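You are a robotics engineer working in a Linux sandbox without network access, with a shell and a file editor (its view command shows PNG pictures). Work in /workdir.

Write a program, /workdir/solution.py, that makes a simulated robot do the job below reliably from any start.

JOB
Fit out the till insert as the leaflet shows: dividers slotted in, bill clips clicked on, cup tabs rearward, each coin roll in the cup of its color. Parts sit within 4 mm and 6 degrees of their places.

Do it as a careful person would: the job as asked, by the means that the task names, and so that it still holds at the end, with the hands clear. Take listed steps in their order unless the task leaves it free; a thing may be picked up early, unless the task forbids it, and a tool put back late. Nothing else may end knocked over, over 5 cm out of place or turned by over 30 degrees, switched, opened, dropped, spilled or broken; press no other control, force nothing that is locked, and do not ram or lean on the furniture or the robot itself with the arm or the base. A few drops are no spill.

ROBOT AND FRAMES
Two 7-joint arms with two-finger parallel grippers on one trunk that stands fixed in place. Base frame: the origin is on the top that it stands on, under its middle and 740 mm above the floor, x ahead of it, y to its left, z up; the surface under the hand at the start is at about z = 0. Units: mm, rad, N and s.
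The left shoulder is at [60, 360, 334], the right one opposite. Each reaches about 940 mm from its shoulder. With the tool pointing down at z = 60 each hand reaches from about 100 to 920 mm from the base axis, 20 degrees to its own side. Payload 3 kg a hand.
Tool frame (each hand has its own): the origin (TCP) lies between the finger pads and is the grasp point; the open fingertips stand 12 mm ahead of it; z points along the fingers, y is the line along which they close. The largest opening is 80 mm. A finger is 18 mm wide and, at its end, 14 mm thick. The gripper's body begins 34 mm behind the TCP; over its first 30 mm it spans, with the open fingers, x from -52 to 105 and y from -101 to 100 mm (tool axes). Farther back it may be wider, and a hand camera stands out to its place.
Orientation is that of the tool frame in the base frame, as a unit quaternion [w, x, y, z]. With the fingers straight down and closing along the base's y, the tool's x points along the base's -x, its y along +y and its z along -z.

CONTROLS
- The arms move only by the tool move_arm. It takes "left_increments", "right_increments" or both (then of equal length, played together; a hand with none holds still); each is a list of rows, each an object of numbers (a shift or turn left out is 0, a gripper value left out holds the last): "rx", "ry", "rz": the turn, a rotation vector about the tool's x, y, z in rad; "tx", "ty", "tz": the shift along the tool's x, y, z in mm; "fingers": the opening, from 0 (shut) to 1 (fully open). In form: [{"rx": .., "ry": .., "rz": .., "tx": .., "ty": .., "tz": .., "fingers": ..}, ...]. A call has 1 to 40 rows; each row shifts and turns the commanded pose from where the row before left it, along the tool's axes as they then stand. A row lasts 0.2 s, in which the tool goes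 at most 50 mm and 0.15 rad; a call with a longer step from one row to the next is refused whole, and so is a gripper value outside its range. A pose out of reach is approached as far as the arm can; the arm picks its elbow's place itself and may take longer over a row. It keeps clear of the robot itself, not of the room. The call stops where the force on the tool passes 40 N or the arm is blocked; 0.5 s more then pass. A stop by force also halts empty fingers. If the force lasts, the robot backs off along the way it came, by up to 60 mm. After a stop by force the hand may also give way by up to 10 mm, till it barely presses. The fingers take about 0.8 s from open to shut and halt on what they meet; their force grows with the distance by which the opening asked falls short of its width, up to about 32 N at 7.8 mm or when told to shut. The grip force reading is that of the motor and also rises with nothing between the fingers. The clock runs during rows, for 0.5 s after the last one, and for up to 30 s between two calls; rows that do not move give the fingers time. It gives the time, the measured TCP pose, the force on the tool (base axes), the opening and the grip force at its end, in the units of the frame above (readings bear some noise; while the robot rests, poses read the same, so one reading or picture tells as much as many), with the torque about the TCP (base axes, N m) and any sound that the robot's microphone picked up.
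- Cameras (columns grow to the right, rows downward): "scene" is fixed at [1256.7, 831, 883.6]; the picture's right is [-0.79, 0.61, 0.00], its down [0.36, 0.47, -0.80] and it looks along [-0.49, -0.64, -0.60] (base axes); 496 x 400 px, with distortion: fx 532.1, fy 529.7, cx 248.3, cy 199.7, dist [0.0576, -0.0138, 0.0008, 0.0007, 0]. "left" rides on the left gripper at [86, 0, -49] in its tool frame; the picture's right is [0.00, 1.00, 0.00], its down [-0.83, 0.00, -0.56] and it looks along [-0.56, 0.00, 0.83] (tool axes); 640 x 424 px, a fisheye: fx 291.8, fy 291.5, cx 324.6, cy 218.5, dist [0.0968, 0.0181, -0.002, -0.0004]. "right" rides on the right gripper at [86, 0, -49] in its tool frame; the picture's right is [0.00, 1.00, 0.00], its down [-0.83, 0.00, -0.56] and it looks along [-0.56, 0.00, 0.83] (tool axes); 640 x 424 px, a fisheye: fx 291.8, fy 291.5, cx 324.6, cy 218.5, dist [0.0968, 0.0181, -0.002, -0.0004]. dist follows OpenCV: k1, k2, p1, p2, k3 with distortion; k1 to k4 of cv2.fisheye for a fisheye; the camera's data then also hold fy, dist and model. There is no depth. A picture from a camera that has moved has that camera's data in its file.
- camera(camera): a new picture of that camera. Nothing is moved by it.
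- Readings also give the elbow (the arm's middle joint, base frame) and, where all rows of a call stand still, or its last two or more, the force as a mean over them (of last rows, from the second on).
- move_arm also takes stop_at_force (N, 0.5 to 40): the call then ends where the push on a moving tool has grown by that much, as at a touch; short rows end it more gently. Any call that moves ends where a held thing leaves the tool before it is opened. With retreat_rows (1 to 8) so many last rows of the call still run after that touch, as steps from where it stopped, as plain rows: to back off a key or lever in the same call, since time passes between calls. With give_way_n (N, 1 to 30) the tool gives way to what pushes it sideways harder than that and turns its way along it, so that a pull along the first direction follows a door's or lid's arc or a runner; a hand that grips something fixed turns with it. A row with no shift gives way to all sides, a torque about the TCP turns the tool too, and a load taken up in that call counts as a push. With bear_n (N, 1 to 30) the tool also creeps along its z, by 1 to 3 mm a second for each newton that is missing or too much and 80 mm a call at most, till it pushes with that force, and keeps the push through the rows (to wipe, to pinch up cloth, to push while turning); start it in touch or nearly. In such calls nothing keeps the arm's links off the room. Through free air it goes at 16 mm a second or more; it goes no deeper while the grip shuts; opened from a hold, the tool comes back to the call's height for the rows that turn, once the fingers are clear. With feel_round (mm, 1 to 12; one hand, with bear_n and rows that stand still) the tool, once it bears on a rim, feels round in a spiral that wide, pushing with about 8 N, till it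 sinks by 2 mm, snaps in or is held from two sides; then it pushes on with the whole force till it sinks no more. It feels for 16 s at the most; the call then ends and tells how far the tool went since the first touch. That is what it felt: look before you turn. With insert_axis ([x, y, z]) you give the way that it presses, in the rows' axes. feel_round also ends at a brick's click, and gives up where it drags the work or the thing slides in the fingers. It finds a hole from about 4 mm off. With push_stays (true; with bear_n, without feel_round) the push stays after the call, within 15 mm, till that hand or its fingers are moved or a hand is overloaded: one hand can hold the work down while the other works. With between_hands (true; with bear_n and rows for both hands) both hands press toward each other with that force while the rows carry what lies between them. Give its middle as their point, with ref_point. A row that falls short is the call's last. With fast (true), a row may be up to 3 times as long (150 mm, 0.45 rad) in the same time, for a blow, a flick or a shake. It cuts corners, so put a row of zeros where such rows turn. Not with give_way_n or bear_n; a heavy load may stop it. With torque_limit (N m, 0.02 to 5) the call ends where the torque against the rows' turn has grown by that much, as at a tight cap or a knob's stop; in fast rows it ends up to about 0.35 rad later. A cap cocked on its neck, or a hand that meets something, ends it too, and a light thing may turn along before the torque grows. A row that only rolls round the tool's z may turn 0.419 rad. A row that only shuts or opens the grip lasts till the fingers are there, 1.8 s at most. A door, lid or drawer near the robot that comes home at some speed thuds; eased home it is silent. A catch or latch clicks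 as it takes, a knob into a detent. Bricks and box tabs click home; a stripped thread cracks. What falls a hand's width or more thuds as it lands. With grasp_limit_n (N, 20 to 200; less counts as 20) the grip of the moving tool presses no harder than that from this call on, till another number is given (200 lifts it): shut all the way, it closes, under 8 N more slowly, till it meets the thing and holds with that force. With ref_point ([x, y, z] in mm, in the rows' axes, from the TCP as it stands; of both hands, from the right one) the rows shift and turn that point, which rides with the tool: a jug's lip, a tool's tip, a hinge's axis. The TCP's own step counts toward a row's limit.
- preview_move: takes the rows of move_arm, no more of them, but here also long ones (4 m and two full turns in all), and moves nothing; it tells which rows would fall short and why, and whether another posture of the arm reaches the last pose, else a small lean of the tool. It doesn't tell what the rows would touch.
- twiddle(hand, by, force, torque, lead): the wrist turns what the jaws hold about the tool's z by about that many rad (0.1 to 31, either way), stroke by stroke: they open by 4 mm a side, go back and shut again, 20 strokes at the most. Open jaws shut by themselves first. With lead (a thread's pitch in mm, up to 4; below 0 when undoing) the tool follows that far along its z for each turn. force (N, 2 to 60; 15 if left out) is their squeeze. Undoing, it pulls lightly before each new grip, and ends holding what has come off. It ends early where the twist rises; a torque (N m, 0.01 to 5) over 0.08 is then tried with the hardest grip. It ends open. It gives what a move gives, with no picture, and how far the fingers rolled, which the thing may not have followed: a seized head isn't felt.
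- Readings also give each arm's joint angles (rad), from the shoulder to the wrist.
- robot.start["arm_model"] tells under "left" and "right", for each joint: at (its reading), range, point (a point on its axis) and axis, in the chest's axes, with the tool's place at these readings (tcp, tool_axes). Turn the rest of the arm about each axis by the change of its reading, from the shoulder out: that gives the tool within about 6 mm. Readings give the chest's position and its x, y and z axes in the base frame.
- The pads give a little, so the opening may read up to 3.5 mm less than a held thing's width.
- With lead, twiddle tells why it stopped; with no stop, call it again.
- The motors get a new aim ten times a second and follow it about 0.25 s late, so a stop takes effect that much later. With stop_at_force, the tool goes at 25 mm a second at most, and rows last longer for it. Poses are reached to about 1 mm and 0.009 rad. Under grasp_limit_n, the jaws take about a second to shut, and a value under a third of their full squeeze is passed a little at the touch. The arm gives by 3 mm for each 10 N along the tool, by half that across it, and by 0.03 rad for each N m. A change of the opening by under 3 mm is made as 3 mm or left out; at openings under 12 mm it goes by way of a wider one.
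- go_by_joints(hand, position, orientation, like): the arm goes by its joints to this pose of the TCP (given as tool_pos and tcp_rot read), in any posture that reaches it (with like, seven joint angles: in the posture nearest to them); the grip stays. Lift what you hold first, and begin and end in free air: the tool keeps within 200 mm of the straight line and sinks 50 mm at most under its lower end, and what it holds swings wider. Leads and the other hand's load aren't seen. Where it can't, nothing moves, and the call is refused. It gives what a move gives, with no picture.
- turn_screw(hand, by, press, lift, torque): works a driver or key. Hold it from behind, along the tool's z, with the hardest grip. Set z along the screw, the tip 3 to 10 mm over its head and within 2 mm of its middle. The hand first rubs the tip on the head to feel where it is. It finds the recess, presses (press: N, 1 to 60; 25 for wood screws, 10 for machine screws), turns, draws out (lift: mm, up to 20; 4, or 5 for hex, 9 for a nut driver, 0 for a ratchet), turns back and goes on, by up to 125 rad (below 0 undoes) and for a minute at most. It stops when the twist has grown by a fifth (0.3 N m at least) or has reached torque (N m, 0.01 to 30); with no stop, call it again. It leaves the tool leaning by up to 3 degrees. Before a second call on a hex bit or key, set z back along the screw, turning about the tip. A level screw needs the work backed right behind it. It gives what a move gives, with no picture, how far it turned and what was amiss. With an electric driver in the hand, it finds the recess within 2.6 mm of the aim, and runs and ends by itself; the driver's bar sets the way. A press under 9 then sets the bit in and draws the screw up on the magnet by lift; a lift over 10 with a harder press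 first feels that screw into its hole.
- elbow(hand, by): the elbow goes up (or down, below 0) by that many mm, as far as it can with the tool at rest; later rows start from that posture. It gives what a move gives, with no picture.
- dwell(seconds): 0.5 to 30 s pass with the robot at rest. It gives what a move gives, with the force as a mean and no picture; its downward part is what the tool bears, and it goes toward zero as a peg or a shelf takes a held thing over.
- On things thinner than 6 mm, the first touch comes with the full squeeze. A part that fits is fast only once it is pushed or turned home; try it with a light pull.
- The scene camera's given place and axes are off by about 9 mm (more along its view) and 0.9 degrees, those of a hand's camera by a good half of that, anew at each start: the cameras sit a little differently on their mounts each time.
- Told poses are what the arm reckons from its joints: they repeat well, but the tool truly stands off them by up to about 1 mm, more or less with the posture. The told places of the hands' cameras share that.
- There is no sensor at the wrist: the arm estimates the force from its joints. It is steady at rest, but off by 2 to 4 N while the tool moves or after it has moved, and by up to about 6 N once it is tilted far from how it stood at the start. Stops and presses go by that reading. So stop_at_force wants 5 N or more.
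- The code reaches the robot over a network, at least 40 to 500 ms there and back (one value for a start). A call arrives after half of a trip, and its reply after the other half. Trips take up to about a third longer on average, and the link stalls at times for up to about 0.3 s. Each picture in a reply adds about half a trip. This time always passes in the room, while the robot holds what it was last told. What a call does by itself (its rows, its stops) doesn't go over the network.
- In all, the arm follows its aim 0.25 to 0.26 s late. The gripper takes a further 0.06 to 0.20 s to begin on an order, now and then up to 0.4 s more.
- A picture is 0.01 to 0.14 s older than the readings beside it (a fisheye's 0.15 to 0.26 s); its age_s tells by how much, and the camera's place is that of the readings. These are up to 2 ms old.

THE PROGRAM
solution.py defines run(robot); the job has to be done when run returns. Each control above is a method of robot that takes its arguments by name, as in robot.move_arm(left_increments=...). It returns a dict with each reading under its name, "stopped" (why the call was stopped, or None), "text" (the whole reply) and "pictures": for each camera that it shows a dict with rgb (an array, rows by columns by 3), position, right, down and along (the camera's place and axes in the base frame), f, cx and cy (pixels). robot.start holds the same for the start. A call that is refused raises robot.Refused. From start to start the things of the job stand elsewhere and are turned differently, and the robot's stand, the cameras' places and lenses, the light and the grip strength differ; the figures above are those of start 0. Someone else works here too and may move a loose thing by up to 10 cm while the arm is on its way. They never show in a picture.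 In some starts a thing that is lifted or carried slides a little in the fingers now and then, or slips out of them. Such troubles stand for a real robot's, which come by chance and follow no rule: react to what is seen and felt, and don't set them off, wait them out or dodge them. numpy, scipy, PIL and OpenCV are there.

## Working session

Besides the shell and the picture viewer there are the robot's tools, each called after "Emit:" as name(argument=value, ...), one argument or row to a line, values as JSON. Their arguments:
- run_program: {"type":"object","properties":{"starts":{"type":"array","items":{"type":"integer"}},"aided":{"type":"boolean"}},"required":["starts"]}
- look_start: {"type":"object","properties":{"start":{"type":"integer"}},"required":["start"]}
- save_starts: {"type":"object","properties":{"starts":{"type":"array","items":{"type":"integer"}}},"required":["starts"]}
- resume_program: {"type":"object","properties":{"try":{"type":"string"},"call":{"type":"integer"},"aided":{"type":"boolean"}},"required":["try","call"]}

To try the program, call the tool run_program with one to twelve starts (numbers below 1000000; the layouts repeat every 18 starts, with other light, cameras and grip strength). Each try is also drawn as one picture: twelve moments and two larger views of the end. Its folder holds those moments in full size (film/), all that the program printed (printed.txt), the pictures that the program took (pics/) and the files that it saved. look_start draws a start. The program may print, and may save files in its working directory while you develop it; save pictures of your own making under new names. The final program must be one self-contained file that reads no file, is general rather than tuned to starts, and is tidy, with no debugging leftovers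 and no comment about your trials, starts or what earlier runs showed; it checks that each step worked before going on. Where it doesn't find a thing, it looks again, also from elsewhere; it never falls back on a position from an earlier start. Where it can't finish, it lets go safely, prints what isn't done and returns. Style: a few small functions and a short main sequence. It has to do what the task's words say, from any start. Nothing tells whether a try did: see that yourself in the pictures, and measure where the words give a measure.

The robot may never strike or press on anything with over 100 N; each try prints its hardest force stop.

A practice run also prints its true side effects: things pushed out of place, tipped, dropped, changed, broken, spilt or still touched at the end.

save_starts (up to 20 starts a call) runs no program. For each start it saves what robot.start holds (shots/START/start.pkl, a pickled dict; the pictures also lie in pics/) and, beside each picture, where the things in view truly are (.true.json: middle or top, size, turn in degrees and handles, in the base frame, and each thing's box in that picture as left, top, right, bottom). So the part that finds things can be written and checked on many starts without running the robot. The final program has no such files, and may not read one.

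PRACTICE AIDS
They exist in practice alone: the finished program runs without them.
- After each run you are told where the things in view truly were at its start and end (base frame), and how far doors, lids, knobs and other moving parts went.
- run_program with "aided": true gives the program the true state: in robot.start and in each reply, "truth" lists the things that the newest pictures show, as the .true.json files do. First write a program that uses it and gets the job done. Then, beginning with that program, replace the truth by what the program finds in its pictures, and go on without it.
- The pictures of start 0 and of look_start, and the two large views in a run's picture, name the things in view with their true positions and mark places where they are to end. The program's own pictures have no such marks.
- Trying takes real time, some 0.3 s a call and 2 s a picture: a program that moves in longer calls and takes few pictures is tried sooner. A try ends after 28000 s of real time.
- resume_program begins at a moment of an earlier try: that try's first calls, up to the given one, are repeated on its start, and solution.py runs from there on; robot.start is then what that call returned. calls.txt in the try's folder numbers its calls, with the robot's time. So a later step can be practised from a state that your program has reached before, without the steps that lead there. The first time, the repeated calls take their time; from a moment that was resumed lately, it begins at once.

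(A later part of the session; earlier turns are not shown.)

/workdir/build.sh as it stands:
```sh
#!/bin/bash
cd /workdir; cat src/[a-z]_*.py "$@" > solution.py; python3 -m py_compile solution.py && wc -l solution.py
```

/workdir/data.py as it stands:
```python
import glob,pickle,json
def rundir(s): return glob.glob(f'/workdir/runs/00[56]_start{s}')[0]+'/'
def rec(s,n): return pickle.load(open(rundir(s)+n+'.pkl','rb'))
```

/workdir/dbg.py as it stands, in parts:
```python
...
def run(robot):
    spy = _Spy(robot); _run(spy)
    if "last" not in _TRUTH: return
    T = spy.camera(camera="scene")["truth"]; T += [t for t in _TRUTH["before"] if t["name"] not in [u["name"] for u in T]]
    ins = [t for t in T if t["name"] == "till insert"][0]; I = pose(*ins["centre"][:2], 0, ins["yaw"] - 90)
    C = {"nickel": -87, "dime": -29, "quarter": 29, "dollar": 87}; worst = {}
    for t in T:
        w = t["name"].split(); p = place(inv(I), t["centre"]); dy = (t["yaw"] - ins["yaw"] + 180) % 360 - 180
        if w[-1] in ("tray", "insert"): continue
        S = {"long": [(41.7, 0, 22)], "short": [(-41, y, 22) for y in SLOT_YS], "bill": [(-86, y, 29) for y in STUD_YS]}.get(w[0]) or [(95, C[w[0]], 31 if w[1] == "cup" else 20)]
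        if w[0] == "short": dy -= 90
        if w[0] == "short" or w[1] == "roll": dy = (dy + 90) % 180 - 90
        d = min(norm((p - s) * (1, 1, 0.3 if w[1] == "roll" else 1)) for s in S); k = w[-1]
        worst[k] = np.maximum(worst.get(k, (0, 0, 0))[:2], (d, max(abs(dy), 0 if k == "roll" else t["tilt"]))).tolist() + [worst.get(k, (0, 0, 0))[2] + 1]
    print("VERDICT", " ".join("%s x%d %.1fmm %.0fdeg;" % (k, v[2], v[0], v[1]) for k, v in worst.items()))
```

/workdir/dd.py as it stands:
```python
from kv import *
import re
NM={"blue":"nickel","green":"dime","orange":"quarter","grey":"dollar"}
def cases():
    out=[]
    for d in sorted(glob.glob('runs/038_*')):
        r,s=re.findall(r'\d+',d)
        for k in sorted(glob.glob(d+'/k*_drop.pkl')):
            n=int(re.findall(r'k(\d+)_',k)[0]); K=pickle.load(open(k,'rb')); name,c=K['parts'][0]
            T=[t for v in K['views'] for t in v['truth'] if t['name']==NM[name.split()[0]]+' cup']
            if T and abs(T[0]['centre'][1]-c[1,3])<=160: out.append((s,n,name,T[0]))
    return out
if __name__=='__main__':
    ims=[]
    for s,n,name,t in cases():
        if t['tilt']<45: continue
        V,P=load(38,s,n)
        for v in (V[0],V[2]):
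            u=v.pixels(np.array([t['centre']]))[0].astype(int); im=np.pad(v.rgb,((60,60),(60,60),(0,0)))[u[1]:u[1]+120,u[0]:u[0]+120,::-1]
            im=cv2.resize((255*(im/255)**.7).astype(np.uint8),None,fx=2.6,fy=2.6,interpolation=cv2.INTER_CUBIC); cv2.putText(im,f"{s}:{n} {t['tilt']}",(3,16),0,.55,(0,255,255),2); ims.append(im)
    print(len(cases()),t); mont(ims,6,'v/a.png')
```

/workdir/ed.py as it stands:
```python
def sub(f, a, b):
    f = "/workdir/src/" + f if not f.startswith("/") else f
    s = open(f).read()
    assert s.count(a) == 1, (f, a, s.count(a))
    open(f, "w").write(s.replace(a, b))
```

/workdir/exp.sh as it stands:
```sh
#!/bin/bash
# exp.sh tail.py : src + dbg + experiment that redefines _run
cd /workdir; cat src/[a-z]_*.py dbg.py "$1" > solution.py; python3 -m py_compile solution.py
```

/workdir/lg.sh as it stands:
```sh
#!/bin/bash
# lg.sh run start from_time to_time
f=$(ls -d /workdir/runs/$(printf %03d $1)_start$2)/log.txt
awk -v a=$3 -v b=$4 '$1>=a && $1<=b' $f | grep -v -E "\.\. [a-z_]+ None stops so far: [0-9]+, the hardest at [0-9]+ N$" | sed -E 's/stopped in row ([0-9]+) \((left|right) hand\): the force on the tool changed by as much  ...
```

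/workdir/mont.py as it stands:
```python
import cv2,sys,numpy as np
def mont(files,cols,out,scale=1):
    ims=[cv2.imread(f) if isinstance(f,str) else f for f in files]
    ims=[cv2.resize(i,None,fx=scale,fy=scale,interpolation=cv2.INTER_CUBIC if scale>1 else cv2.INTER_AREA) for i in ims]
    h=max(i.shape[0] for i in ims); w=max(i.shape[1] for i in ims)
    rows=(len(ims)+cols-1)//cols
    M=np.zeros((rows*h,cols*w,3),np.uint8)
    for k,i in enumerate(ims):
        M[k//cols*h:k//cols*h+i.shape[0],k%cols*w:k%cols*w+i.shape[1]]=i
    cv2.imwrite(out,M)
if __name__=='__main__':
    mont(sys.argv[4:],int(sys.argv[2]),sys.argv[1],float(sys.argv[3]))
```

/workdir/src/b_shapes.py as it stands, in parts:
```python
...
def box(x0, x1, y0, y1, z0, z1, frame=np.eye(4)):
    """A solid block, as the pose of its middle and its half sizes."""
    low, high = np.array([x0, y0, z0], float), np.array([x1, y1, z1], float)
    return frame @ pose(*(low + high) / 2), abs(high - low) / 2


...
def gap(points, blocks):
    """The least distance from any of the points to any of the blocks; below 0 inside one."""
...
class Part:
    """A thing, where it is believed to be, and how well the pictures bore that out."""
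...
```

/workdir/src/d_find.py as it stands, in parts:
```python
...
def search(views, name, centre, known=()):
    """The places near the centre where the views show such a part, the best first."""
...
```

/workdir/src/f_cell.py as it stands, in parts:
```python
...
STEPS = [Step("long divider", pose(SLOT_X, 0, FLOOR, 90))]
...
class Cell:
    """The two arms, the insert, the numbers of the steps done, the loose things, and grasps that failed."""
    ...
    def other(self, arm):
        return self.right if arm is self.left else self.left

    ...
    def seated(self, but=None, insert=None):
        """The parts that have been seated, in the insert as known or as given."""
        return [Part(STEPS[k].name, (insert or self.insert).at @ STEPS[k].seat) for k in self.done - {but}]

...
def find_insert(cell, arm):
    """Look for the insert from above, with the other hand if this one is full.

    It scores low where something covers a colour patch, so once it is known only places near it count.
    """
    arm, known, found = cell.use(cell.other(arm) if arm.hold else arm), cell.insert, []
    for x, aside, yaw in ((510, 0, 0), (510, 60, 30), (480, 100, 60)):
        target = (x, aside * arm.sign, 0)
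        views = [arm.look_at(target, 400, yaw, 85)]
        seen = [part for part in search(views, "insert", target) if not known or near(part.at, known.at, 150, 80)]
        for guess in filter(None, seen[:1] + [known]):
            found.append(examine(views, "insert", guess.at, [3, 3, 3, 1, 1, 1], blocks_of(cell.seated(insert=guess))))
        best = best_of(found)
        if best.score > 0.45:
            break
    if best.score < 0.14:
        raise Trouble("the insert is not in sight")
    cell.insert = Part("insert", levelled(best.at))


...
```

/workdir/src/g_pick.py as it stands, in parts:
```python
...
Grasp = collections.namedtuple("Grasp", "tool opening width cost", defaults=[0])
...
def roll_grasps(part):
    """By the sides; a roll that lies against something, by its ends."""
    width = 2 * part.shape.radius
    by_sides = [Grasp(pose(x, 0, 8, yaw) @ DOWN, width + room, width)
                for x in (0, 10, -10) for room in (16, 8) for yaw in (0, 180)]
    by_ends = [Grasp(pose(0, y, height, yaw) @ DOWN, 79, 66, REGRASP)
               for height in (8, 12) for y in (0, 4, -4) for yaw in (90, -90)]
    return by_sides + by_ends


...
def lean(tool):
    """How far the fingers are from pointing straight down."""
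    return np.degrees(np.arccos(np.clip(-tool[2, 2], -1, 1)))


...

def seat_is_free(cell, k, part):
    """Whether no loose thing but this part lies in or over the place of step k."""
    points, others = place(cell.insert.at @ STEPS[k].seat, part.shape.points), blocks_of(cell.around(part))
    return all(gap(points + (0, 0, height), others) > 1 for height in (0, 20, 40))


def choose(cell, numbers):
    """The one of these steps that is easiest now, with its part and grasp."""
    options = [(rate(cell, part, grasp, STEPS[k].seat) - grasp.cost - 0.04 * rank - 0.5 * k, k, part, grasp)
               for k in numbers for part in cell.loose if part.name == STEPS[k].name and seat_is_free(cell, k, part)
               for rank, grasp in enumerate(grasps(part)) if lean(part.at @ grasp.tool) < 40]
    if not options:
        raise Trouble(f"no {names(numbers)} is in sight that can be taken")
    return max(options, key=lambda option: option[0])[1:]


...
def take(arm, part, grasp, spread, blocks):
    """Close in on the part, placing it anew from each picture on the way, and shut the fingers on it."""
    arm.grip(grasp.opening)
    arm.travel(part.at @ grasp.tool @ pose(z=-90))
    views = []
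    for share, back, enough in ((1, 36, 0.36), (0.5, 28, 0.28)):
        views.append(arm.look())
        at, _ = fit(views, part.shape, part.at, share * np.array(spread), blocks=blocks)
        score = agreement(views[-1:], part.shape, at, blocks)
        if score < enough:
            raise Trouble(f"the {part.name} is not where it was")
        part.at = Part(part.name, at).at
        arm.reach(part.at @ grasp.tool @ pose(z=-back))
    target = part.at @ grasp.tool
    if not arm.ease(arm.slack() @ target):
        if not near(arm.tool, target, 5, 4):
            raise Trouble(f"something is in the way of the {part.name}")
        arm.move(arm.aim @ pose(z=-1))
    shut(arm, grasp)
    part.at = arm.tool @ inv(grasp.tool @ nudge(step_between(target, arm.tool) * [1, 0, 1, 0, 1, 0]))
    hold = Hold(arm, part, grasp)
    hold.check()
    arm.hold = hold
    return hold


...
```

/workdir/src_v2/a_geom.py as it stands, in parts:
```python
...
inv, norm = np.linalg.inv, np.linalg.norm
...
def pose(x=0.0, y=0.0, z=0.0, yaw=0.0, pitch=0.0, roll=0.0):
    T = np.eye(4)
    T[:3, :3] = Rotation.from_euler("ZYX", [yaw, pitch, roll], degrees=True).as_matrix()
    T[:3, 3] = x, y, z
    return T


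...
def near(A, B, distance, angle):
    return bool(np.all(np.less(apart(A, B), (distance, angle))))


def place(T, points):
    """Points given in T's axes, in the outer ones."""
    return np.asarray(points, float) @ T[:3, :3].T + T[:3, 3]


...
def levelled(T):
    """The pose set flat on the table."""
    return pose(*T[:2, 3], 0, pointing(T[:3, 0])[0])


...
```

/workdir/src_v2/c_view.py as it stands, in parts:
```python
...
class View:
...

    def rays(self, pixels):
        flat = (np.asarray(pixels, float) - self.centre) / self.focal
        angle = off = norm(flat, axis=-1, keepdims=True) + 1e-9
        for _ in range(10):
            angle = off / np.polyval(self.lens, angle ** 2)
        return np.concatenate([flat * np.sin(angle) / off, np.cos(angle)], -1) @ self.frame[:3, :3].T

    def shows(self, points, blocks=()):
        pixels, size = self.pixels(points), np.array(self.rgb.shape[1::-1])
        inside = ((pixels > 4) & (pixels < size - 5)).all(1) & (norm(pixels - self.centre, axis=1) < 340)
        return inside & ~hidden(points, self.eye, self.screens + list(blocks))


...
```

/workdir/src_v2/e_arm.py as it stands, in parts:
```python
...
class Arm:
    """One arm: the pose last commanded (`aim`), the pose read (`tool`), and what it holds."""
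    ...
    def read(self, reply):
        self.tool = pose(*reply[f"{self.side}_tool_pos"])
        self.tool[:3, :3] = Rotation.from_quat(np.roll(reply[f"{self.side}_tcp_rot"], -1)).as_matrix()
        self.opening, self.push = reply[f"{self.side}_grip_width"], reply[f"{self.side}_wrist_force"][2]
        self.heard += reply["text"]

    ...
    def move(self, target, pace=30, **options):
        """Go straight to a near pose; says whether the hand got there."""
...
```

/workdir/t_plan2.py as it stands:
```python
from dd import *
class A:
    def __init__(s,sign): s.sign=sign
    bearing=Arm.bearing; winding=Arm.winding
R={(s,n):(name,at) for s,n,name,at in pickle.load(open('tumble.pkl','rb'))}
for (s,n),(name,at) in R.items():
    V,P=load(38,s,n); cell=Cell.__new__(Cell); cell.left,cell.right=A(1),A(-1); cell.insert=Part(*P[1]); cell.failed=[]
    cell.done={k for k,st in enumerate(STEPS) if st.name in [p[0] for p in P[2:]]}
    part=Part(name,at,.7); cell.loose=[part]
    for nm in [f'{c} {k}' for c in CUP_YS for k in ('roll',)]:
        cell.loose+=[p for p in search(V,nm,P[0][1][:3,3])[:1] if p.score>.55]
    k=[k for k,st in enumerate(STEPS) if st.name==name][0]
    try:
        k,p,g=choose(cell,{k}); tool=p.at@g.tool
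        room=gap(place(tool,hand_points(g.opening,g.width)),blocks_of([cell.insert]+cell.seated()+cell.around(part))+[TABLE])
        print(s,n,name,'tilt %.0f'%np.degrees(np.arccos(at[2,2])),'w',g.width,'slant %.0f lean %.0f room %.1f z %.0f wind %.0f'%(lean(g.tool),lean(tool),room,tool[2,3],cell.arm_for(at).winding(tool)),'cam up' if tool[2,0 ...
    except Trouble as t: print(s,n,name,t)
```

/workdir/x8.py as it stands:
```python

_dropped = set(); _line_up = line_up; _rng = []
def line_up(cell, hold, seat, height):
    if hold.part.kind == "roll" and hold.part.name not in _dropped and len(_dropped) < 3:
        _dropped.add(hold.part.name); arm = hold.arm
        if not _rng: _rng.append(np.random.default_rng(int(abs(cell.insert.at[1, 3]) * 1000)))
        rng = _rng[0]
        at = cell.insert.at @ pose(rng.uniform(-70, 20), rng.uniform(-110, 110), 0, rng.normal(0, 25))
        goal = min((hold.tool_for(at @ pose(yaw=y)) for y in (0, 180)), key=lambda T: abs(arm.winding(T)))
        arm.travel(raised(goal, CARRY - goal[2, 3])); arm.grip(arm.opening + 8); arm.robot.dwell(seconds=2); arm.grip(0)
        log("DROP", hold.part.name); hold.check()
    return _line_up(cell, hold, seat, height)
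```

View /workdir/v/a.png

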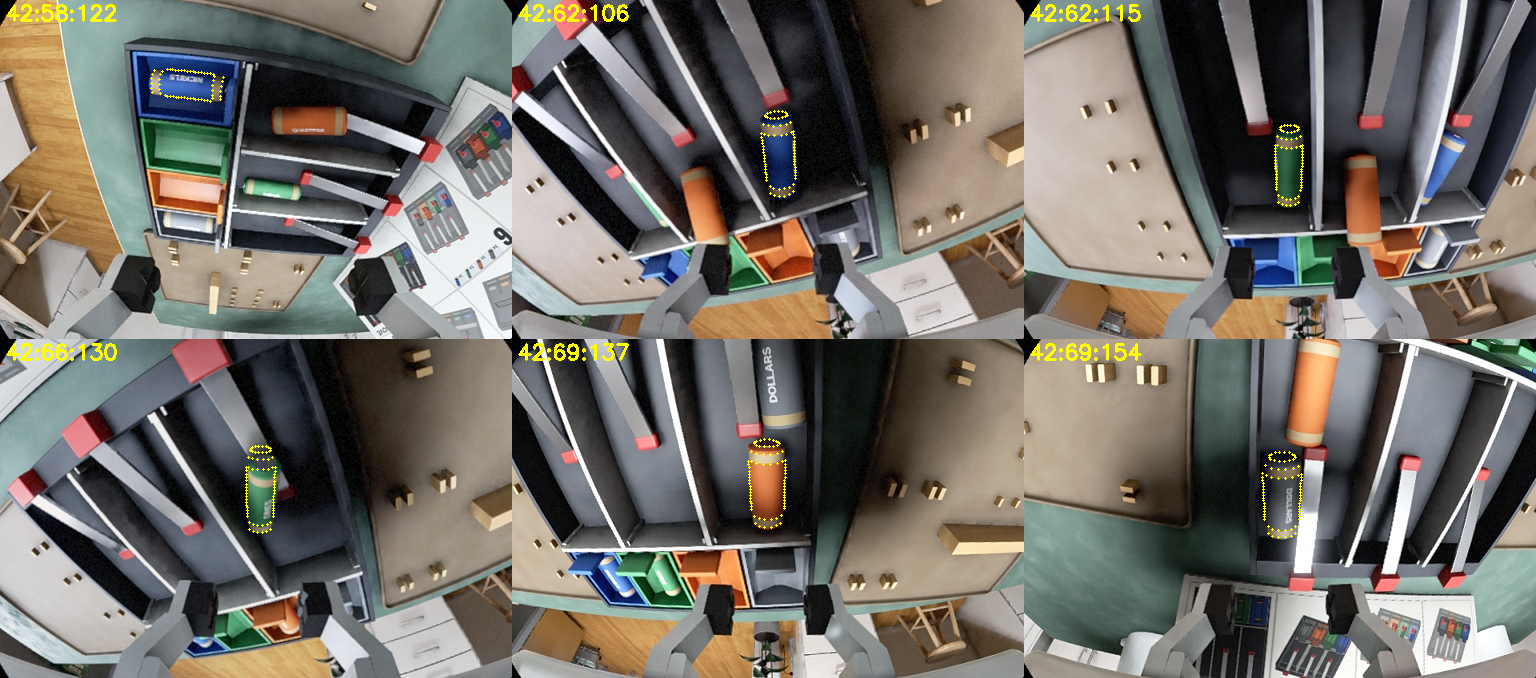

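```bash
cd /workdir; grep -n -i -E "truth till insert|passed|limit|blocked|floor" runs/042_start58/log.txt | cut -c1-220 | head -20; echo; grep -n -i -E "passed|limit|blocked|hardest at (3[5-9]|4)" runs/042_start69/log.txt | cut -c1-260 | head -3; echo;  grep -n -i -E "hardest at (3[5-9]|4)" runs/042_start58/log.txt | cut -c1-260 | head -2;  W=150 ./lg.sh 42 58 2455 2760 | grep -v -E "survey|refit|home\?|TOUCH" | head -50
```

```text
1:   6 c4       truth till insert [504.0, 50.0, 22.0] 91.00 0
464:1340 c849       truth till insert [503.0, 47.0, 22.0] 90.00 0
865:2636 c1607       truth till insert [469.0, 15.0, 27.0] 89.00 3
1014:3151 c1876       .. go_by_joints stopped (left hand): the force on the tool passed its limit at 40 N (the readings are from after the stop); the commanded pose is now the measured one stops so far: 1, the hardest at
1025:3164 c1884       truth till insert [419.0, 34.0, 22.0] 85.00 0
1302:3525 c2107       truth till insert [392.0, 58.0, 38.0] 77.00 6
1343:3555 c2125       truth till insert [393.0, 58.0, 36.0] 77.00 6
1377:3593 c2145       truth till insert [394.0, 57.0, 35.0] 77.00 6
1643:3959 c2381       truth till insert [395.0, 4.0, 22.0] 77.00 0

729:2096 c1329       .. move_arm stopped in row 1 (left hand): the force on the tool passed its limit at 40 N (the readings are from after the stop); the commanded pose is now the measured one stops so far: 1, the hardest at 40 N / stopped in row 1 (left hand)
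730:2098 c1330       .. move_arm None stops so far: 1, the hardest at 40 N
732:2099 c1331       .. move_arm None stops so far: 1, the hardest at 40 N

1014:3151 c1876       .. go_by_joints stopped (left hand): the force on the tool passed its limit at 40 N (the readings are from after the stop); the commanded pose is now the measured one stops so far: 1, the hardest at 40 N / stopped (left hand): the force o
1016:3152 c1877       .. go_by_joints None stops so far: 1, the hardest at 40 N

2457 c1488 grasp 1 short divider 4.12 <459.7 12.5 5.6 | -174.8 -0.1 -0.6> <0.0 0.0 31.0 | 180.0 0.0 180.0> (20 4 0)
2481 c1504 closed short divider 3.30 [0.1 -0.2 0.6 0.1 -0.0 0.0]
2495 c1510 truth short divider [461.0, 7.0, 77.0] 1.00 0
2495 c1510 in hand short divider 0.70 [-0.0 -0.2 -0.0 -0.0 0.0 0.0] w 3.30 #228
2495 c1510 insert 0.69 [0.2 0.0 0.2 0.0 -0.0 0.2] #229
2499 c1513 insert 0.63 [-0.5 0.6 0.1 -0.0 -0.0 0.1] #230
2499 c1513 in hand short divider 0.57 [1.0 0.0 0.4 -0.0 0.1 0.0] w 3.30 #231
2499 c1513 in hand short divider 0.70 [0.0 0.0 -0.0 -0.0 0.0 -0.0] w 3.30 #232
2504 c1517 stage (-2 25 11) True [-2.3 0.8 30.8 0.1 3.5 0.3]
2504 c1518 stage (2.30 25 11) True [1.3 0.3 30.6 0.0 3.6 0.5]
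2506 c1519 stage (2.30 23 0) True [1.2 0.5 23.5 0.2 -0.1 0.2]
2507 c1520 stage (1 18 0) True [0.4 0.6 18.2 0.2 -0.1 0.3]
2508 c1521 stage (0.50 -4 0) True [0.0 0.5 -0.9 0.1 0.1 0.3]
2511 c1523 let go seat_part
2519 c1529 truth short divider [463.0, 8.0, 22.0] 1.00 0
2524 c1532 insert 0.72 [-0.4 -0.0 0.1 -0.0 0.0 -0.2] #233
2597 c1580 grasp 2 short divider -11.86 <465.6 -71.2 0.0 | 1.1 -0.6 0.5> <0.0 0.0 31.0 | 180.0 0.0 180.0> (20 4 0)
2620 c1596 closed short divider 4.80 [0.4 0.0 -0.6 0.6 0.0 0.1]
2621 c1597 TROUBLE the short divider is not in the hand
2625 c1600 put_down False <462.3 -74.4 187.3 | -179.1 1.0 179.7>
2626 c1601 .. move_arm None heard: thud
2627 c1602 let go put_down
2636 c1607 truth till insert [469.0, 15.0, 27.0] 89.00 3
2636 c1607 truth long divider [510.0, 14.0, 28.0] 89.00 3
2636 c1607 truth short divider [427.0, -23.0, 30.0] -1.00 3
2636 c1607 truth nickel cup [560.0, -75.0, 41.0] 89.00 3
2636 c1607 truth nickel roll [554.0, -74.0, 29.0] -91.00 20
2636 c1607 truth dime cup [564.0, -15.0, 38.0] 89.00 3
2636 c1607 truth dime roll [561.0, -14.0, 25.0] 89.00 158
2636 c1607 truth quarter cup [566.0, 43.0, 35.0] 89.00 3
2636 c1607 truth quarter roll [560.0, 44.0, 25.0] 89.00 25
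2636 c1607 truth dollar cup [566.0, 100.0, 33.0] 89.00 3
2636 c1607 truth dollar roll [562.0, 101.0, 23.0] 89.00 7
2636 c1607 truth bill clip [381.0, -60.0, 39.0] 89.00 3
2636 c1607 truth bill clip [383.0, 18.0, 35.0] 90.00 3
2636 c1607 truth bill clip [384.0, 94.0, 31.0] 88.00 3
2636 c1607 find insert 0.63 <468.0 13.2 5.7 | -1.2 0.4 -2.5>
2636 c1607 find insert 0.11 <500.7 51.7 3.7 | 0.5 0.1 0.3>
2645 c1613 insert 0.51 [-1.6 0.8 0.4 0.0 0.0 -0.4] #241
2649 c1616 truth till leaflet [197.0, 110.0, 133.0] 81.00 0
2660 c1622 insert 0.52 [0.9 -4.1 0.4 -0.1 0.0 0.4] #243
2690 c1641 grasp 2 short divider -0.67 <426.8 -18.7 10.5 | 178.5 0.2 -2.7> <0.0 0.0 31.0 | -0.0 0.0 180.0> (20 4 0)
2716 c1657 closed short divider 3.30 [0.6 -0.5 -0.2 0.2 0.2 0.3]
2730 c1663 truth short divider [429.0, 50.0, 75.0] 179.00 2
2730 c1663 in hand short divider 0.66 [-0.0 0.7 -0.0 -0.0 0.0 -0.2] w 3.30 #249
2730 c1663 insert 0.37 [0.4 5.1 0.3 0.0 0.0 -0.1] #250
2740 c1668 truth short divider [450.0, -450.0, 285.0] 40.00 1
2740 c1668 find insert 0.59 <467.5 14.9 6.0 | -1.2 0.2 -2.3>
2740 c1668 find insert 0.50 <466.3 14.0 1.6 | -1.9 1.0 -0.3>
```

```bash
cd /workdir; cp -r src src_v3a; (time python3 t_plan2.py) > /tmp/before.txt 2>&1; python3 - <<'E'
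from ed import sub
sub("g_pick.py", '''def seat_is_free(cell, k, part):''', '''def can_try(cell, part, grasp):
    """Whether the fingers come from above, with no piece of the insert or a seated part under or between them."""
    tool, half = part.at @ grasp.tool, grasp.opening / 2 + 14
    fixed = np.concatenate([place(other.at, other.shape.points) for other in [cell.insert] + cell.seated()])
    return lean(tool) < 40 and gap(fixed, [box(-9, 9, -half, half, -34, 12, tool)]) > -1


def seat_is_free(cell, k, part):''')
sub("g_pick.py", "if lean(part.at @ grasp.tool) < 40]", "if can_try(cell, part, grasp)]")
sub("g_pick.py", '''        if not near(arm.tool, target, 5, 4):
            raise''', '''        if not near(arm.tool, target, 5, 4):
            arm.move(arm.aim @ pose(z=-20))
            raise''')
E
(time python3 t_plan2.py) > /tmp/after.txt 2>&1; diff /tmp/before.txt /tmp/after.txt; grep -c . /tmp/after.txt; awk '{print $1,$2,$3,$12,$13,$14}' /tmp/before.txt | grep -E "room -" | head -20
```

```text
21,23c21,23
< real	1m10.770s
< user	1m9.452s
< sys	0m2.719s
---
> real	1m11.216s
> user	1m9.834s
> sys	0m2.720s
22
```

```bash
cd /workdir; cut -c1-90 /tmp/after.txt | awk 'NR<=19{print $1,$2,$6,$8,$14}' | tr '\n' ';'; cat > t_try.py <<'E'
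# replay logged grasps against can_try
from dev import *
import re
def T(s):
    v=[float(x) for x in s.replace('|',' ').split()]; return pose(*v)
class A:
    def __init__(s,sign): s.sign=sign
    bearing=Arm.bearing; winding=Arm.winding
for d in sorted(sum((glob.glob(f'runs/0{r}_*') for r in sys.argv[1:]),[])):
    if not os.path.exists(d+'/log.txt'): continue
    cell=Cell.__new__(Cell); cell.done=set(); L=open(d+'/log.txt').read().split('\n'); k=None; out=[]; n=0
    for i,l in enumerate(L):
        m=re.search(r'truth till insert \[(.*?), (.*?), .*\] (\S+)',l)
        if m: cell.insert=Part('insert',pose(float(m[1]),float(m[2]),0,float(m[3])-90))
        m=re.search(r'home\? (\w+ ?\w*) .* True',l)
        if m and k is not None and m[1].strip().startswith(STEPS[k].name): cell.done.add(k)
        m=re.search(r' grasp (\d+) (.*?) (-?[\d.]+) <(.*?)> <(.*?)> \((.*?)\)',l)
        if m:
            k=int(m[1]); cell.done.discard(k); g=Grasp(T(m[5]),*map(float,m[6].split())); p=Part(m[2],T(m[4])); n+=1
            nxt=[x for x in L[i+1:i+60] if re.search('closed|TROUBLE',x)][:1]
            ok=can_try(cell,p,g); res=nxt[0].split()[2:5] if nxt else []
            if not ok or 'something' in res or 'fingers' in res: out.append(f"{l.split()[0]} {m[2]} {m[3]} {'allowed' if ok else 'REJ'}>{res[0][:2] if res else ''}")
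    print(d[5:],n,'; '.join(out[:16]))
E
python3 t_try.py 30 31 34 35 39 40 41 42 | awk 'NF>2'
```

```text
54 26 26 5 42.5;54 31 11 5 22.5;54 35 158 56 9.4;56 26 159 56 8.7;56 32 grey is taken;58 23 159 56 7.8;60 14 35 5 27.4;60 17 86 5 4.0;63 20 34 5 4.2;63 26 176 56 10.2;65 14 41 5 44.4;65 20 59 5 34.4;65 24 59 5 36.5;65 28 148 56 11.3;68 14 79 5 16.8;68 17 34 5 17.0;68 20 17 5 19.1;71 23 165 56 20.1;71 29 11 5 46.1;039_start68 19 2222 orange cup -7.87 REJ>TR; 2640 orange cup -5.05 REJ>TR; 3055 orange cup -7.90 REJ>TR; 3472 orange cup -5.23 REJ>TR
040_start55 12 1026 grey cup -5.56 REJ>TR; 1162 grey cup -6.14 REJ>TR
040_start62 11 315 green cup -2.79 allowed>TR; 449 green cup -3.47 allowed>TR
042_start58 36 1284 green roll -0.93 REJ>TR; 1396 green roll -1.95 REJ>TR; 1515 green roll -0.57 REJ>cl; 1654 orange roll -0.42 allowed>TR; 1743 green roll -1.43 REJ>TR; 1917 green roll -1.80 REJ>cl; 2169 orange roll -1.78 REJ>cl; 2259 green roll -2.07 REJ>cl; 2597 short divider -11.86 REJ>cl; 2690 short divider -0.67 REJ>cl; 2900 short divider -1.08 REJ>cl; 3126 short divider -2.34 REJ>cl; 3221 short divider -1.24 REJ>cl; 3487 short divider -0.49 REJ>cl; 3640 short divider -7.70 allowed>TR; 3789 short divider -7.00 allowed>TR
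042_start62 24 1090 blue roll -1.93 REJ>TR; 1196 green roll -1.18 REJ>TR; 1306 green roll -1.69 REJ>TR; 1410 green roll -1.21 REJ>TR; 1516 blue roll -1.91 REJ>TR; 1617 green roll -1.64 REJ>TR; 1728 green roll -1.70 REJ>TR; 1836 blue roll -2.22 REJ>TR; 1945 blue roll -2.06 REJ>TR; 2046 blue roll -2.48 REJ>TR
042_start66 27 1317 green roll -13.61 REJ>TR; 1436 green roll -13.32 REJ>TR; 1550 green roll -13.05 REJ>TR; 1620 green roll -2.07 REJ>TR; 1739 green roll -13.82 REJ>TR; 1866 green roll -13.84 REJ>TR; 1991 green roll -13.90 REJ>TR; 2065 green roll -1.95 REJ>TR; 2186 green roll -15.45 REJ>TR; 2295 green roll -16.74 REJ>TR
042_start69 28 1406 orange roll 0.53 REJ>TR; 1504 orange roll -2.04 REJ>TR; 1590 grey roll -1.75 REJ>TR; 1697 grey roll -1.19 REJ>TR; 1784 grey roll -1.26 REJ>TR; 1889 orange roll -2.39 REJ>TR; 1976 orange roll -2.43 REJ>TR; 2077 orange roll -1.43 REJ>TR; 2176 grey roll -1.97 REJ>TR; 2278 grey roll -2.22 REJ>TR
```

```bash
cd /workdir; cat > /tmp/fi.py <<'E'
import glob,re,numpy as np,collections
R=[]
for d in sorted(glob.glob('/workdir/runs/04[012]_*')):
    G=collections.defaultdict(list); tr=None
    for l in open(d+'/log.txt'):
        m=re.search(r'truth till insert \[(.*?), (.*?), .*\] (\S+)',l)
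        if m: tr=np.array([float(m[1]),float(m[2])])
        m=re.match(r' *(\d+) c\d+ find insert (\S+) <(\S+) (\S+) (\S+)',l)
        if m and int(m[1])>100 and 'start58' not in d: G[m[1]].append((float(m[2]),np.linalg.norm(np.array([float(m[3]),float(m[4])])-tr),float(m[5])))
    R+=[max(g) for g in G.values()]
R=np.array(R); print(len(R),(abs(R[:,2])>4).sum(),np.percentile(R[:,1],[50,90,99,100]),np.round(R[R[:,1]>3],2).tolist()[:12])
E
python3 /tmp/fi.py
```

```text
113 3 [  1.2          2.05960794 298.12524177 298.43392904] [[0.51, 295.77, 4.0], [0.51, 296.96, 1.2], [0.52, 297.65, 0.8], [0.51, 298.04, 0.5], [0.5, 298.14, 0.2], [0.5, 298.43, 0.3], [0.5, 296.95, 2.1], [0.54, 4.05, -8.5], [0.52, 4.17, -8.8], [0.53, 4.18, -8.2]]
```

```bash
cd /workdir; python3 - <<'E'
from ed import sub
sub("f_cell.py", '''        seen = [part for part in search(views, "insert", target) if not known or near(part.at, known.at, 150, 80)]
        for guess in filter(None, seen[:1] + [known]):
''', '''        seen = search(views, "insert", target)
        if known:
            seen = [Part("insert", levelled(part.at)) for part in seen if near(part.at, known.at, 150, 80)]
        for guess in filter(None, seen[:1] + [known]):
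''')
E
sed -i 's/len(_dropped) < 3/len(_dropped) < 2/' x8.py; ./exp.sh x8.py; awk 'length>120{print FILENAME": "FNR}' src/*.py
```

```text
(no output)
```

Emit:
run_program(
  starts=[58,69,72,73],
  aided=true,
)

```text
start 58: the program ran to its end; ended at 1299 s after 829 calls; force stops 0; side effects: none; picture: runs/043_start58/film.png
truly, at the start (base frame, mm): till insert middle [504.0, 50.0, 22.0], turned 91.0 degrees; long divider middle [413.0, 340.0, 22.0], turned 90.0 degrees; short divider middle [570.0, 228.0, 22.0], turned 180.0 degrees; short divider middle [570.0, 268.0, 22.0], turned 180.0 degrees; nickel cup middle [609.0, -239.0, 31.0], turned 82.0 degrees; nickel roll middle [489.0, -143.0, 15.0], turned 86.0 degrees; dime cup middle [603.0, -327.0, 31.0], turned 85.0 degrees; dime roll middle [490.0, 440.0, 13.0], turned 90.0 degrees; quarter cup middle [473.0, -319.0, 31.0], turned 88.0 degrees; quarter roll middle [482.0, 353.0, 16.0], turned -169.0 degrees; dollar cup middle [479.0, -231.0, 31.0], turned 91.0 degrees; dollar roll middle [619.0, -151.0, 18.0], turned 86.0 degrees; bill clip middle [606.0, 325.0, 27.0], turned 90.0 degrees; bill clip middle [606.0, 383.0, 27.0], turned 90.0 degrees; bill clip middle [639.0, 544.0, 10.0], turned 17.0 degrees; divider tray middle [530.0, 340.0, 17.0], turned 90.0 degrees
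truly, at the end (base frame, mm): till insert middle [502.0, 52.0, 22.0], turned 91.0 degrees; long divider middle [545.0, 53.0, 22.0], turned 91.0 degrees; short divider middle [463.0, 90.0, 22.0], turned -179.0 degrees; short divider middle [463.0, 13.0, 22.0], turned -179.0 degrees; nickel cup middle [598.0, -34.0, 31.0], turned 91.0 degrees; nickel roll middle [599.0, -34.0, 19.0], turned -89.0 degrees; dime cup middle [597.0, 24.0, 31.0], turned 91.0 degrees; dime roll middle [597.0, 24.0, 18.0], turned 91.0 degrees; quarter cup middle [596.0, 82.0, 31.0], turned 90.0 degrees; quarter roll middle [596.0, 81.0, 20.0], turned -89.0 degrees; dollar cup middle [597.0, 141.0, 31.0], turned 90.0 degrees; dollar roll middle [596.0, 141.0, 22.0], turned 90.0 degrees; bill clip middle [417.0, -25.0, 29.0], turned 92.0 degrees; bill clip middle [416.0, 52.0, 29.0], turned 92.0 degrees; bill clip middle [416.0, 129.0, 29.0], turned 91.0 degrees; divider tray middle [530.0, 340.0, 17.0], turned 90.0 degrees
Trying again: the blue roll is not in the hand.
Trying again: the green roll is not in the hand.
Trying again: the green roll is not where it was.
Trying again: the blue roll is not where it was.
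Done.
VERDICT divider x3 2.7mm 0deg; cup x4 1.6mm 1deg; roll x4 1.7mm 1deg; clip x3 1.9mm 1deg;

start 69: the program ran to its end; ended at 1948 s after 1238 calls; force stops 0; side effects: none; picture: runs/043_start69/film.png
truly, at the start (base frame, mm): till insert middle [512.0, 48.0, 22.0], turned 90.0 degrees; long divider middle [440.0, 360.0, 22.0], turned 83.0 degrees; short divider middle [583.0, 229.0, 22.0], turned 173.0 degrees; short divider middle [588.0, 269.0, 22.0], turned 173.0 degrees; nickel cup middle [615.0, -220.0, 31.0], turned 44.0 degrees; nickel roll middle [469.0, -142.0, 15.0], turned 90.0 degrees; dime cup middle [594.0, -319.0, 31.0], turned 89.0 degrees; dime roll middle [544.0, 471.0, 13.0], turned -90.0 degrees; quarter cup middle [464.0, -319.0, 31.0], turned 92.0 degrees; quarter roll middle [523.0, 332.0, 16.0], turned 58.0 degrees; dollar cup middle [464.0, -231.0, 31.0], turned 95.0 degrees; dollar roll middle [599.0, -142.0, 18.0], turned 90.0 degrees; bill clip middle [630.0, 322.0, 27.0], turned 83.0 degrees; bill clip middle [637.0, 379.0, 27.0], turned 83.0 degrees; bill clip middle [644.0, 437.0, 27.0], turned 83.0 degrees; coin cup tray middle [529.0, -234.0, 6.0], turned 90.0 degrees
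truly, at the end (base frame, mm): till insert middle [512.0, 49.0, 22.0], turned 90.0 degrees; long divider middle [554.0, 49.0, 22.0], turned 90.0 degrees; short divider middle [472.0, 88.0, 22.0], turned 180.0 degrees; short divider middle [471.0, 10.0, 22.0], turned 180.0 degrees; nickel cup middle [605.0, -39.0, 31.0], turned 90.0 degrees; nickel roll middle [491.0, -31.0, 24.0], turned -74.0 degrees; dime cup middle [606.0, 18.0, 31.0], turned 90.0 degrees; dime roll middle [606.0, 20.0, 17.0], turned -90.0 degrees; quarter cup middle [606.0, 78.0, 31.0], turned 90.0 degrees; quarter roll middle [514.0, 25.0, 37.0], turned -17.0 degrees; dollar cup middle [607.0, 136.0, 31.0], turned 90.0 degrees; dollar roll middle [608.0, 136.0, 22.0], turned 91.0 degrees; bill clip middle [425.0, -28.0, 29.0], turned 90.0 degrees; bill clip middle [426.0, 49.0, 29.0], turned 90.0 degrees; bill clip middle [426.0, 127.0, 29.0], turned 90.0 degrees; divider tray middle [556.0, 347.0, 17.0], turned 83.0 degrees
Trying again: the blue roll is not in the hand.
Trying again: the orange roll is not in the hand.
Trying again: the blue roll is not where it was.
Trying again: something is in the way of the blue roll.
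Trying again: the blue roll is not where it was.
Trying again: the blue roll is not where it was.
Trying again: the blue roll has slipped in the hand.
Trying again: the blue roll is not where it was.
Trying again: something is in the way of the blue roll.
Trying again: the blue roll is not where it was.
Trying again: the blue roll has slipped in the hand.
Trying again: the blue roll has slipped in the hand.
Giving up: too many attempts have failed.
Not done: blue roll, orange roll.
VERDICT divider x3 1.1mm 0deg; cup x4 2.2mm 0deg; roll x4 116.2mm 73deg; clip x3 1.1mm 0deg;

start 72: the program crashed; ended at 2253 s after 1295 calls; force stops 0; side effects: none; picture: runs/043_start72/film.png
truly, at the start (base frame, mm): till insert middle [524.0, -50.0, 22.0], turned 90.0 degrees; long divider middle [416.0, 249.0, 22.0], turned 85.0 degrees; short divider middle [563.0, 123.0, 22.0], turned 175.0 degrees; short divider middle [567.0, 163.0, 22.0], turned 175.0 degrees; nickel cup middle [600.0, -327.0, 31.0], turned 89.0 degrees; nickel roll middle [471.0, -244.0, 15.0], turned 93.0 degrees; dime cup middle [605.0, -415.0, 31.0], turned 92.0 degrees; dime roll middle [502.0, 342.0, 13.0], turned 85.0 degrees; quarter cup middle [475.0, -421.0, 31.0], turned 95.0 degrees; quarter roll middle [497.0, 282.0, 16.0], turned 85.0 degrees; dollar cup middle [471.0, -333.0, 31.0], turned 98.0 degrees; dollar roll middle [601.0, -238.0, 18.0], turned 93.0 degrees; bill clip middle [607.0, 217.0, 27.0], turned 85.0 degrees; bill clip middle [612.0, 275.0, 27.0], turned 85.0 degrees; bill clip middle [600.0, 381.0, 12.0], turned -70.0 degrees; coin cup tray middle [536.0, -333.0, 6.0], turned 93.0 degrees
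truly, at the end (base frame, mm): till insert middle [526.0, -48.0, 22.0], turned 90.0 degrees; long divider middle [569.0, -48.0, 22.0], turned 90.0 degrees; short divider middle [486.0, -11.0, 22.0], turned -180.0 degrees; short divider middle [486.0, -88.0, 22.0], turned 1.0 degrees; nickel cup middle [622.0, -134.0, 31.0], turned 90.0 degrees; nickel roll middle [530.0, 9.0, 15.0], turned 94.0 degrees; dime cup middle [622.0, -76.0, 31.0], turned 91.0 degrees; dime roll middle [620.0, -76.0, 18.0], turned 91.0 degrees; quarter cup middle [622.0, -18.0, 31.0], turned 90.0 degrees; quarter roll middle [620.0, -19.0, 20.0], turned 90.0 degrees; dollar cup middle [621.0, 40.0, 31.0], turned 90.0 degrees; dollar roll middle [619.0, 40.0, 22.0], turned 90.0 degrees; bill clip middle [441.0, -126.0, 29.0], turned 91.0 degrees; bill clip middle [440.0, -48.0, 29.0], turned 91.0 degrees; bill clip middle [440.0, 29.0, 29.0], turned 91.0 degrees; coin cup tray middle [536.0, -333.0, 6.0], turned 93.0 degrees
Trying again: the clip is not in the hand.
Trying again: the blue cup is not where it was.
Trying again: the blue roll is not in the hand.
Trying again: the green roll is not in the hand.
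Trying again: something is in the way of the green roll.
Trying again: something is in the way of the green roll.
Trying again: the green roll lay badly and was put aside.
Trying again: no blue roll is in sight that can be taken.
Trying again: no blue roll is in sight that can be taken.
Trying again: no blue roll is in sight that can be taken.
Trying again: no blue roll is in sight that can be taken.
Trying again: no blue roll is in sight that can be taken.
Trying again: no blue roll is in sight that can be taken.
Trying again: no blue roll is in sight that can be taken.
Trying again: no blue roll is in sight that can be taken.
Trying again: no blue roll is in sight that can be taken.
Trying again: no blue roll is in sight that can be taken.
Giving up: too many attempts have failed.
Not done: blue roll.
Traceback (most recent call last):
  File "solution.py", line 1484, in run
    S = {"long": [(41.7, 0, 22)], "short": [(-41, y, 22) for y in SLOT_YS], "bill": [(-86, y, 29) for y in STUD_YS]}.get(w[0]) or [(95, C[w[0]], 31 if w[1] == "cup" else 20)]
                                                                                                                                        ~^^^^^^
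KeyError: 'till'

start 73: the program ran to its end; ended at 1629 s after 933 calls; force stops 0; side effects: none; picture: runs/043_start73/film.png
truly, at the start (base frame, mm): till insert middle [538.0, 52.0, 22.0], turned 91.0 degrees; long divider middle [415.0, 340.0, 22.0], turned 91.0 degrees; short divider middle [574.0, 230.0, 22.0], turned -179.0 degrees; short divider middle [573.0, 270.0, 22.0], turned -179.0 degrees; nickel cup middle [582.0, -241.0, 31.0], turned 83.0 degrees; nickel roll middle [462.0, -145.0, 15.0], turned 87.0 degrees; dime cup middle [577.0, -329.0, 31.0], turned 86.0 degrees; dime roll middle [491.0, 441.0, 13.0], turned 91.0 degrees; quarter cup middle [447.0, -322.0, 31.0], turned 89.0 degrees; quarter roll middle [494.0, 365.0, 16.0], turned -10.0 degrees; dollar cup middle [461.0, -220.0, 31.0], turned -99.0 degrees; dollar roll middle [592.0, -153.0, 18.0], turned 87.0 degrees; bill clip middle [506.0, 305.0, 14.0], turned -150.0 degrees; bill clip middle [615.0, 357.0, 14.0], turned -89.0 degrees; bill clip middle [602.0, 483.0, 11.0], turned 161.0 degrees; divider tray middle [533.0, 342.0, 17.0], turned 91.0 degrees
truly, at the end (base frame, mm): till insert middle [538.0, 53.0, 22.0], turned 91.0 degrees; long divider middle [580.0, 53.0, 22.0], turned 91.0 degrees; short divider middle [498.0, 13.0, 22.0], turned -179.0 degrees; short divider middle [498.0, 90.0, 22.0], turned -179.0 degrees; nickel cup middle [634.0, -33.0, 31.0], turned 91.0 degrees; nickel roll middle [542.0, -11.0, 15.0], turned 71.0 degrees; dime cup middle [633.0, 26.0, 31.0], turned 91.0 degrees; dime roll middle [519.0, 114.0, 14.0], turned -68.0 degrees; quarter cup middle [633.0, 83.0, 31.0], turned 91.0 degrees; quarter roll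 middle [631.0, 83.0, 21.0], turned 90.0 degrees; dollar cup middle [632.0, 142.0, 31.0], turned 91.0 degrees; dollar roll middle [631.0, 141.0, 22.0], turned 91.0 degrees; bill clip middle [453.0, -26.0, 29.0], turned 91.0 degrees; bill clip middle [452.0, 52.0, 29.0], turned 91.0 degrees; bill clip middle [451.0, 128.0, 29.0], turned 90.0 degrees; divider tray middle [532.0, 341.0, 17.0], turned 91.0 degrees
Trying again: the blue roll is not in the hand.
Trying again: the green roll is not in the hand.
Trying again: no blue roll, green roll is in sight that can be taken.
Trying again: no blue roll, green roll is in sight that can be taken.
Trying again: no blue roll, green roll is in sight that can be taken.
Trying again: no blue roll, green roll is in sight that can be taken.
Trying again: no blue roll, green roll is in sight that can be taken.
Trying again: no blue roll, green roll is in sight that can be taken.
Trying again: no blue roll, green roll is in sight that can be taken.
Trying again: no blue roll, green roll is in sight that can be taken.
Trying again: no blue roll, green roll is in sight that can be taken.
Trying again: no blue roll, green roll is in sight that can be taken.
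Giving up: too many attempts have failed.
Not done: blue roll, green roll.
VERDICT divider x3 1.9mm 0deg; cup x4 0.8mm 0deg; roll x4 144.6mm 21deg; clip x3 0.9mm 1deg;
```

```bash
cd /workdir; sed -i 's/if w\[-1\] in ("tray", "insert"): continue/if w[-1] in ("tray", "insert") or w[0] == "till": continue/' dbg.py; cp final_v2.py solution.py; awk '/DROP/{f=1} f' runs/043_start69/log.txt | grep -E "DROP|grasp|TROUBLE|closed|touched early|in hand|kept.*(refit|hand)|truth nickel roll|put_down" | grep -v "stops so far" | cut -c1-150 | sed -n '22,75p'
```

```text
 961 c627 in hand green roll 0.61 [-0.2 1.2 -0.4 -0.0 -0.2 0.2] w 18.00
 961 c627    kept 98 hand
 979 c641 grasp 10 blue roll 2.54 <487.5 -22.6 17.2 | -178.2 -0.3 0.0> <-10.0 0.0 8.0 | -0.0 0.0 180.0> (30.00 22.00 0)
 988 c647    kept 102 refit
 988 c647 TROUBLE the blue roll is not where it was
 991 c649 let go put_down
1071 c697 grasp 10 blue roll -0.22 <488.2 -24.1 16.7 | -172.6 0.3 0.0> <-10.0 0.0 8.0 | 180.0 0.0 180.0> (30.00 22.00 0)
1082 c703    kept 109 refit
1088 c708    kept 110 refit
1091 c711 touched early [0.3 -0.0 -22.0 0.1 -0.0 -0.1]
1092 c712 TROUBLE something is in the way of the blue roll
1094 c714 let go put_down
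1176 c763 grasp 10 blue roll -2.45 <488.4 -23.6 16.1 | 6.6 1.7 0.0> <10.0 0.0 8.0 | 180.0 0.0 180.0> (30.00 22.00 0)
1188 c769    kept 118 refit
1188 c769 TROUBLE the blue roll is not where it was
1191 c771 let go put_down
1265 c819 grasp 10 blue roll -0.72 <488.8 -22.0 17.5 | -179.3 -0.6 0.0> <0.0 0.0 8.0 | 180.0 0.0 180.0> (30.00 22.00 0)
1276 c825    kept 126 refit
1276 c825 TROUBLE the blue roll is not where it was
1278 c827 let go put_down
1357 c875 grasp 10 blue roll 0.17 <488.7 -25.5 17.3 | -169.4 -1.4 0.0> <0.0 0.0 8.0 | -0.0 0.0 180.0> (30.00 22.00 0)
1370 c881    kept 134 refit
1376 c886    kept 135 refit
1382 c891 closed blue roll 21.60 [0.1 -0.1 0.0 0.1 -0.3 -0.2]
1392 c897       truth nickel roll [608.0, -38.0, 96.0] -91.00 17
1392 c897 TROUBLE the blue roll has slipped in the hand
1392 c897 in hand blue roll 0.22 [-0.6 -1.0 0.2 0.0 2.4 0.1] w 21.60
1392 c897    kept 136 hand
1404 c900 put_down True <486.5 -28.2 26.9 | -169.3 -0.6 -179.8>
1406 c902 let go put_down
1415 c908       truth nickel roll [488.0, -28.0, 25.0] -80.00 18
1485 c951 grasp 10 blue roll 1.95 <488.7 -27.1 19.2 | -168.0 -1.7 0.0> <0.0 0.0 8.0 | -0.0 0.0 180.0> (30.00 22.00 0)
1496 c957    kept 144 refit
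1496 c957 TROUBLE the blue roll is not where it was
1499 c959 let go put_down
1575 c1007 grasp 10 blue roll -2.37 <488.2 -24.7 15.9 | 5.1 -1.6 0.0> <10.0 0.0 8.0 | -0.0 0.0 180.0> (30.00 22.00 0)
1587 c1013    kept 152 refit
1593 c1018    kept 153 refit
1598 c1022 touched early [-0.2 -0.3 -11.4 -0.1 -0.2 -0.1]
1599 c1023 TROUBLE something is in the way of the blue roll
1601 c1025 let go put_down
1678 c1074 grasp 10 blue roll -4.92 <489.0 -23.2 17.0 | -178.1 0.0 0.0> <-10.0 0.0 8.0 | -0.0 0.0 180.0> (30.00 22.00 0)
1688 c1080    kept 161 refit
1688 c1080 TROUBLE the blue roll is not where it was
1690 c1082 let go put_down
1768 c1130 grasp 10 blue roll -0.16 <488.8 -27.9 18.2 | -166.3 -2.1 -0.0> <10.0 0.0 8.0 | -0.0 0.0 180.0> (38.00 22.00 0)
1780 c1136    kept 169 refit
1786 c1141    kept 170 refit
1791 c1145 touched early [0.3 -0.2 -2.7 0.2 -0.1 -0.1]
1793 c1147 closed blue roll 21.90 [-0.0 -0.3 -3.5 0.2 -0.1 -0.1]
1804 c1153 TROUBLE the blue roll has slipped in the hand
1804 c1153 in hand blue roll 0.27 [-0.5 -0.6 0.7 0.0 1.8 0.2] w 21.90
1804 c1153    kept 171 hand
1815 c1156 put_down False <479.0 -31.6 33.1 | -166.5 -1.6 -179.7>
```

```bash
cd /workdir; python3 - <<'E'
from ed import sub
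sub("g_pick.py", '''f"no {names(numbers)} is in sight that can be taken"''', '''f"none of these can be seen and taken: {names(numbers)}"''')
E
./build.sh; python3 -m pyflakes solution.py 2>&1 | head; awk 'length>120{print FNR}' solution.py; grep -n -i -E "open\(|pickle|truth|debug|start [0-9]|trial|\blog\(" solution.py | head; python3 - <<'E'
import ast,re
s=open('/workdir/solution.py').read(); t=ast.parse(s)
names=[n.name for n in ast.walk(t) if isinstance(n,(ast.FunctionDef,ast.ClassDef))]+[x.id for n in t.body if isinstance(n,ast.Assign) for tt in n.targets for x in ast.walk(tt) if isinstance(x,ast.Name)]
print('unused:',[n for n in names if len(re.findall(r'\b'+n+r'\b',s))<2])
print('longest:',sorted([(n.end_lineno-n.lineno+1,n.name) for n in ast.walk(t) if isinstance(n,ast.FunctionDef)])[-4:])
E
cp solution.py final_v3.py; rm -rf src_v3; cp -r src src_v3; df -h /workdir | tail -1
```

```text
1375 solution.py
python3.13: No module named pyflakes
307:    logs = np.log(cv2.GaussianBlur(np.float32(rgb), (0, 0), 0.6) + 8)
323:    logs = np.log(cv2.GaussianBlur(np.float32(rgb), (0, 0), 0.8) + 12)
436:    """Of many trial nudges within the spread, the one that lays most lines on edges."""
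437:    trials = np.random.default_rng(0).uniform(-1.5, 1.5, (3000, 6)) * spread
438:    trials *= np.linspace(0, 1, len(trials))[:, None] ** 0.25
439:    merit = np.zeros(len(trials))
442:        columns = np.float32(2 * trace.slopes(frame)) @ np.float32(trials.T) - np.float32(2 * trace.offsets[0])
445:    return trials[merit.argmax()]
576:        total, count = total + seen * np.log(found + 0.1), count + seen
unused: ['run', 'rays']
longest: [(22, 'scan'), (22, 'survey'), (23, 'search'), (25, 'take')]
/dev/vda        252G   23G   59G  28% /
```

```bash
cd /workdir; python3 - <<'E'
import re
p='src/c_view.py'; s=open(p).read()
a=s.index("    def rays(self, pixels):"); b=s.index("    def shows(self")
s=s[:a]+s[b:]
s=s.replace("Of many trial nudges","Of many random nudges").replace("trials","nudges")
open(p,'w').write(s)
E
./build.sh; grep -n "rays" solution.py; awk 'length>120{print FNR}' solution.py; cp solution.py final_v3.py; rm -rf src_v3; cp -r src src_v3
```

```text
1368 solution.py
886:    """Look over both trays for the loose parts; if one for these steps is missing, over the insert and farther out.
1139:    trays, others = ([part for part in cell.loose if (part.name == "tray") == is_tray] for is_tray in (True, False))
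1140:    if not trays:
1142:    spots = [Part("clip", levelled(trays[0].at) @ pose(29.5, y, 43)) for y in range(-15, 101, 10)]
1151:    """Put a part on the table beside the trays. With a fallen cup the hand leans, to turn it toward upright."""
```

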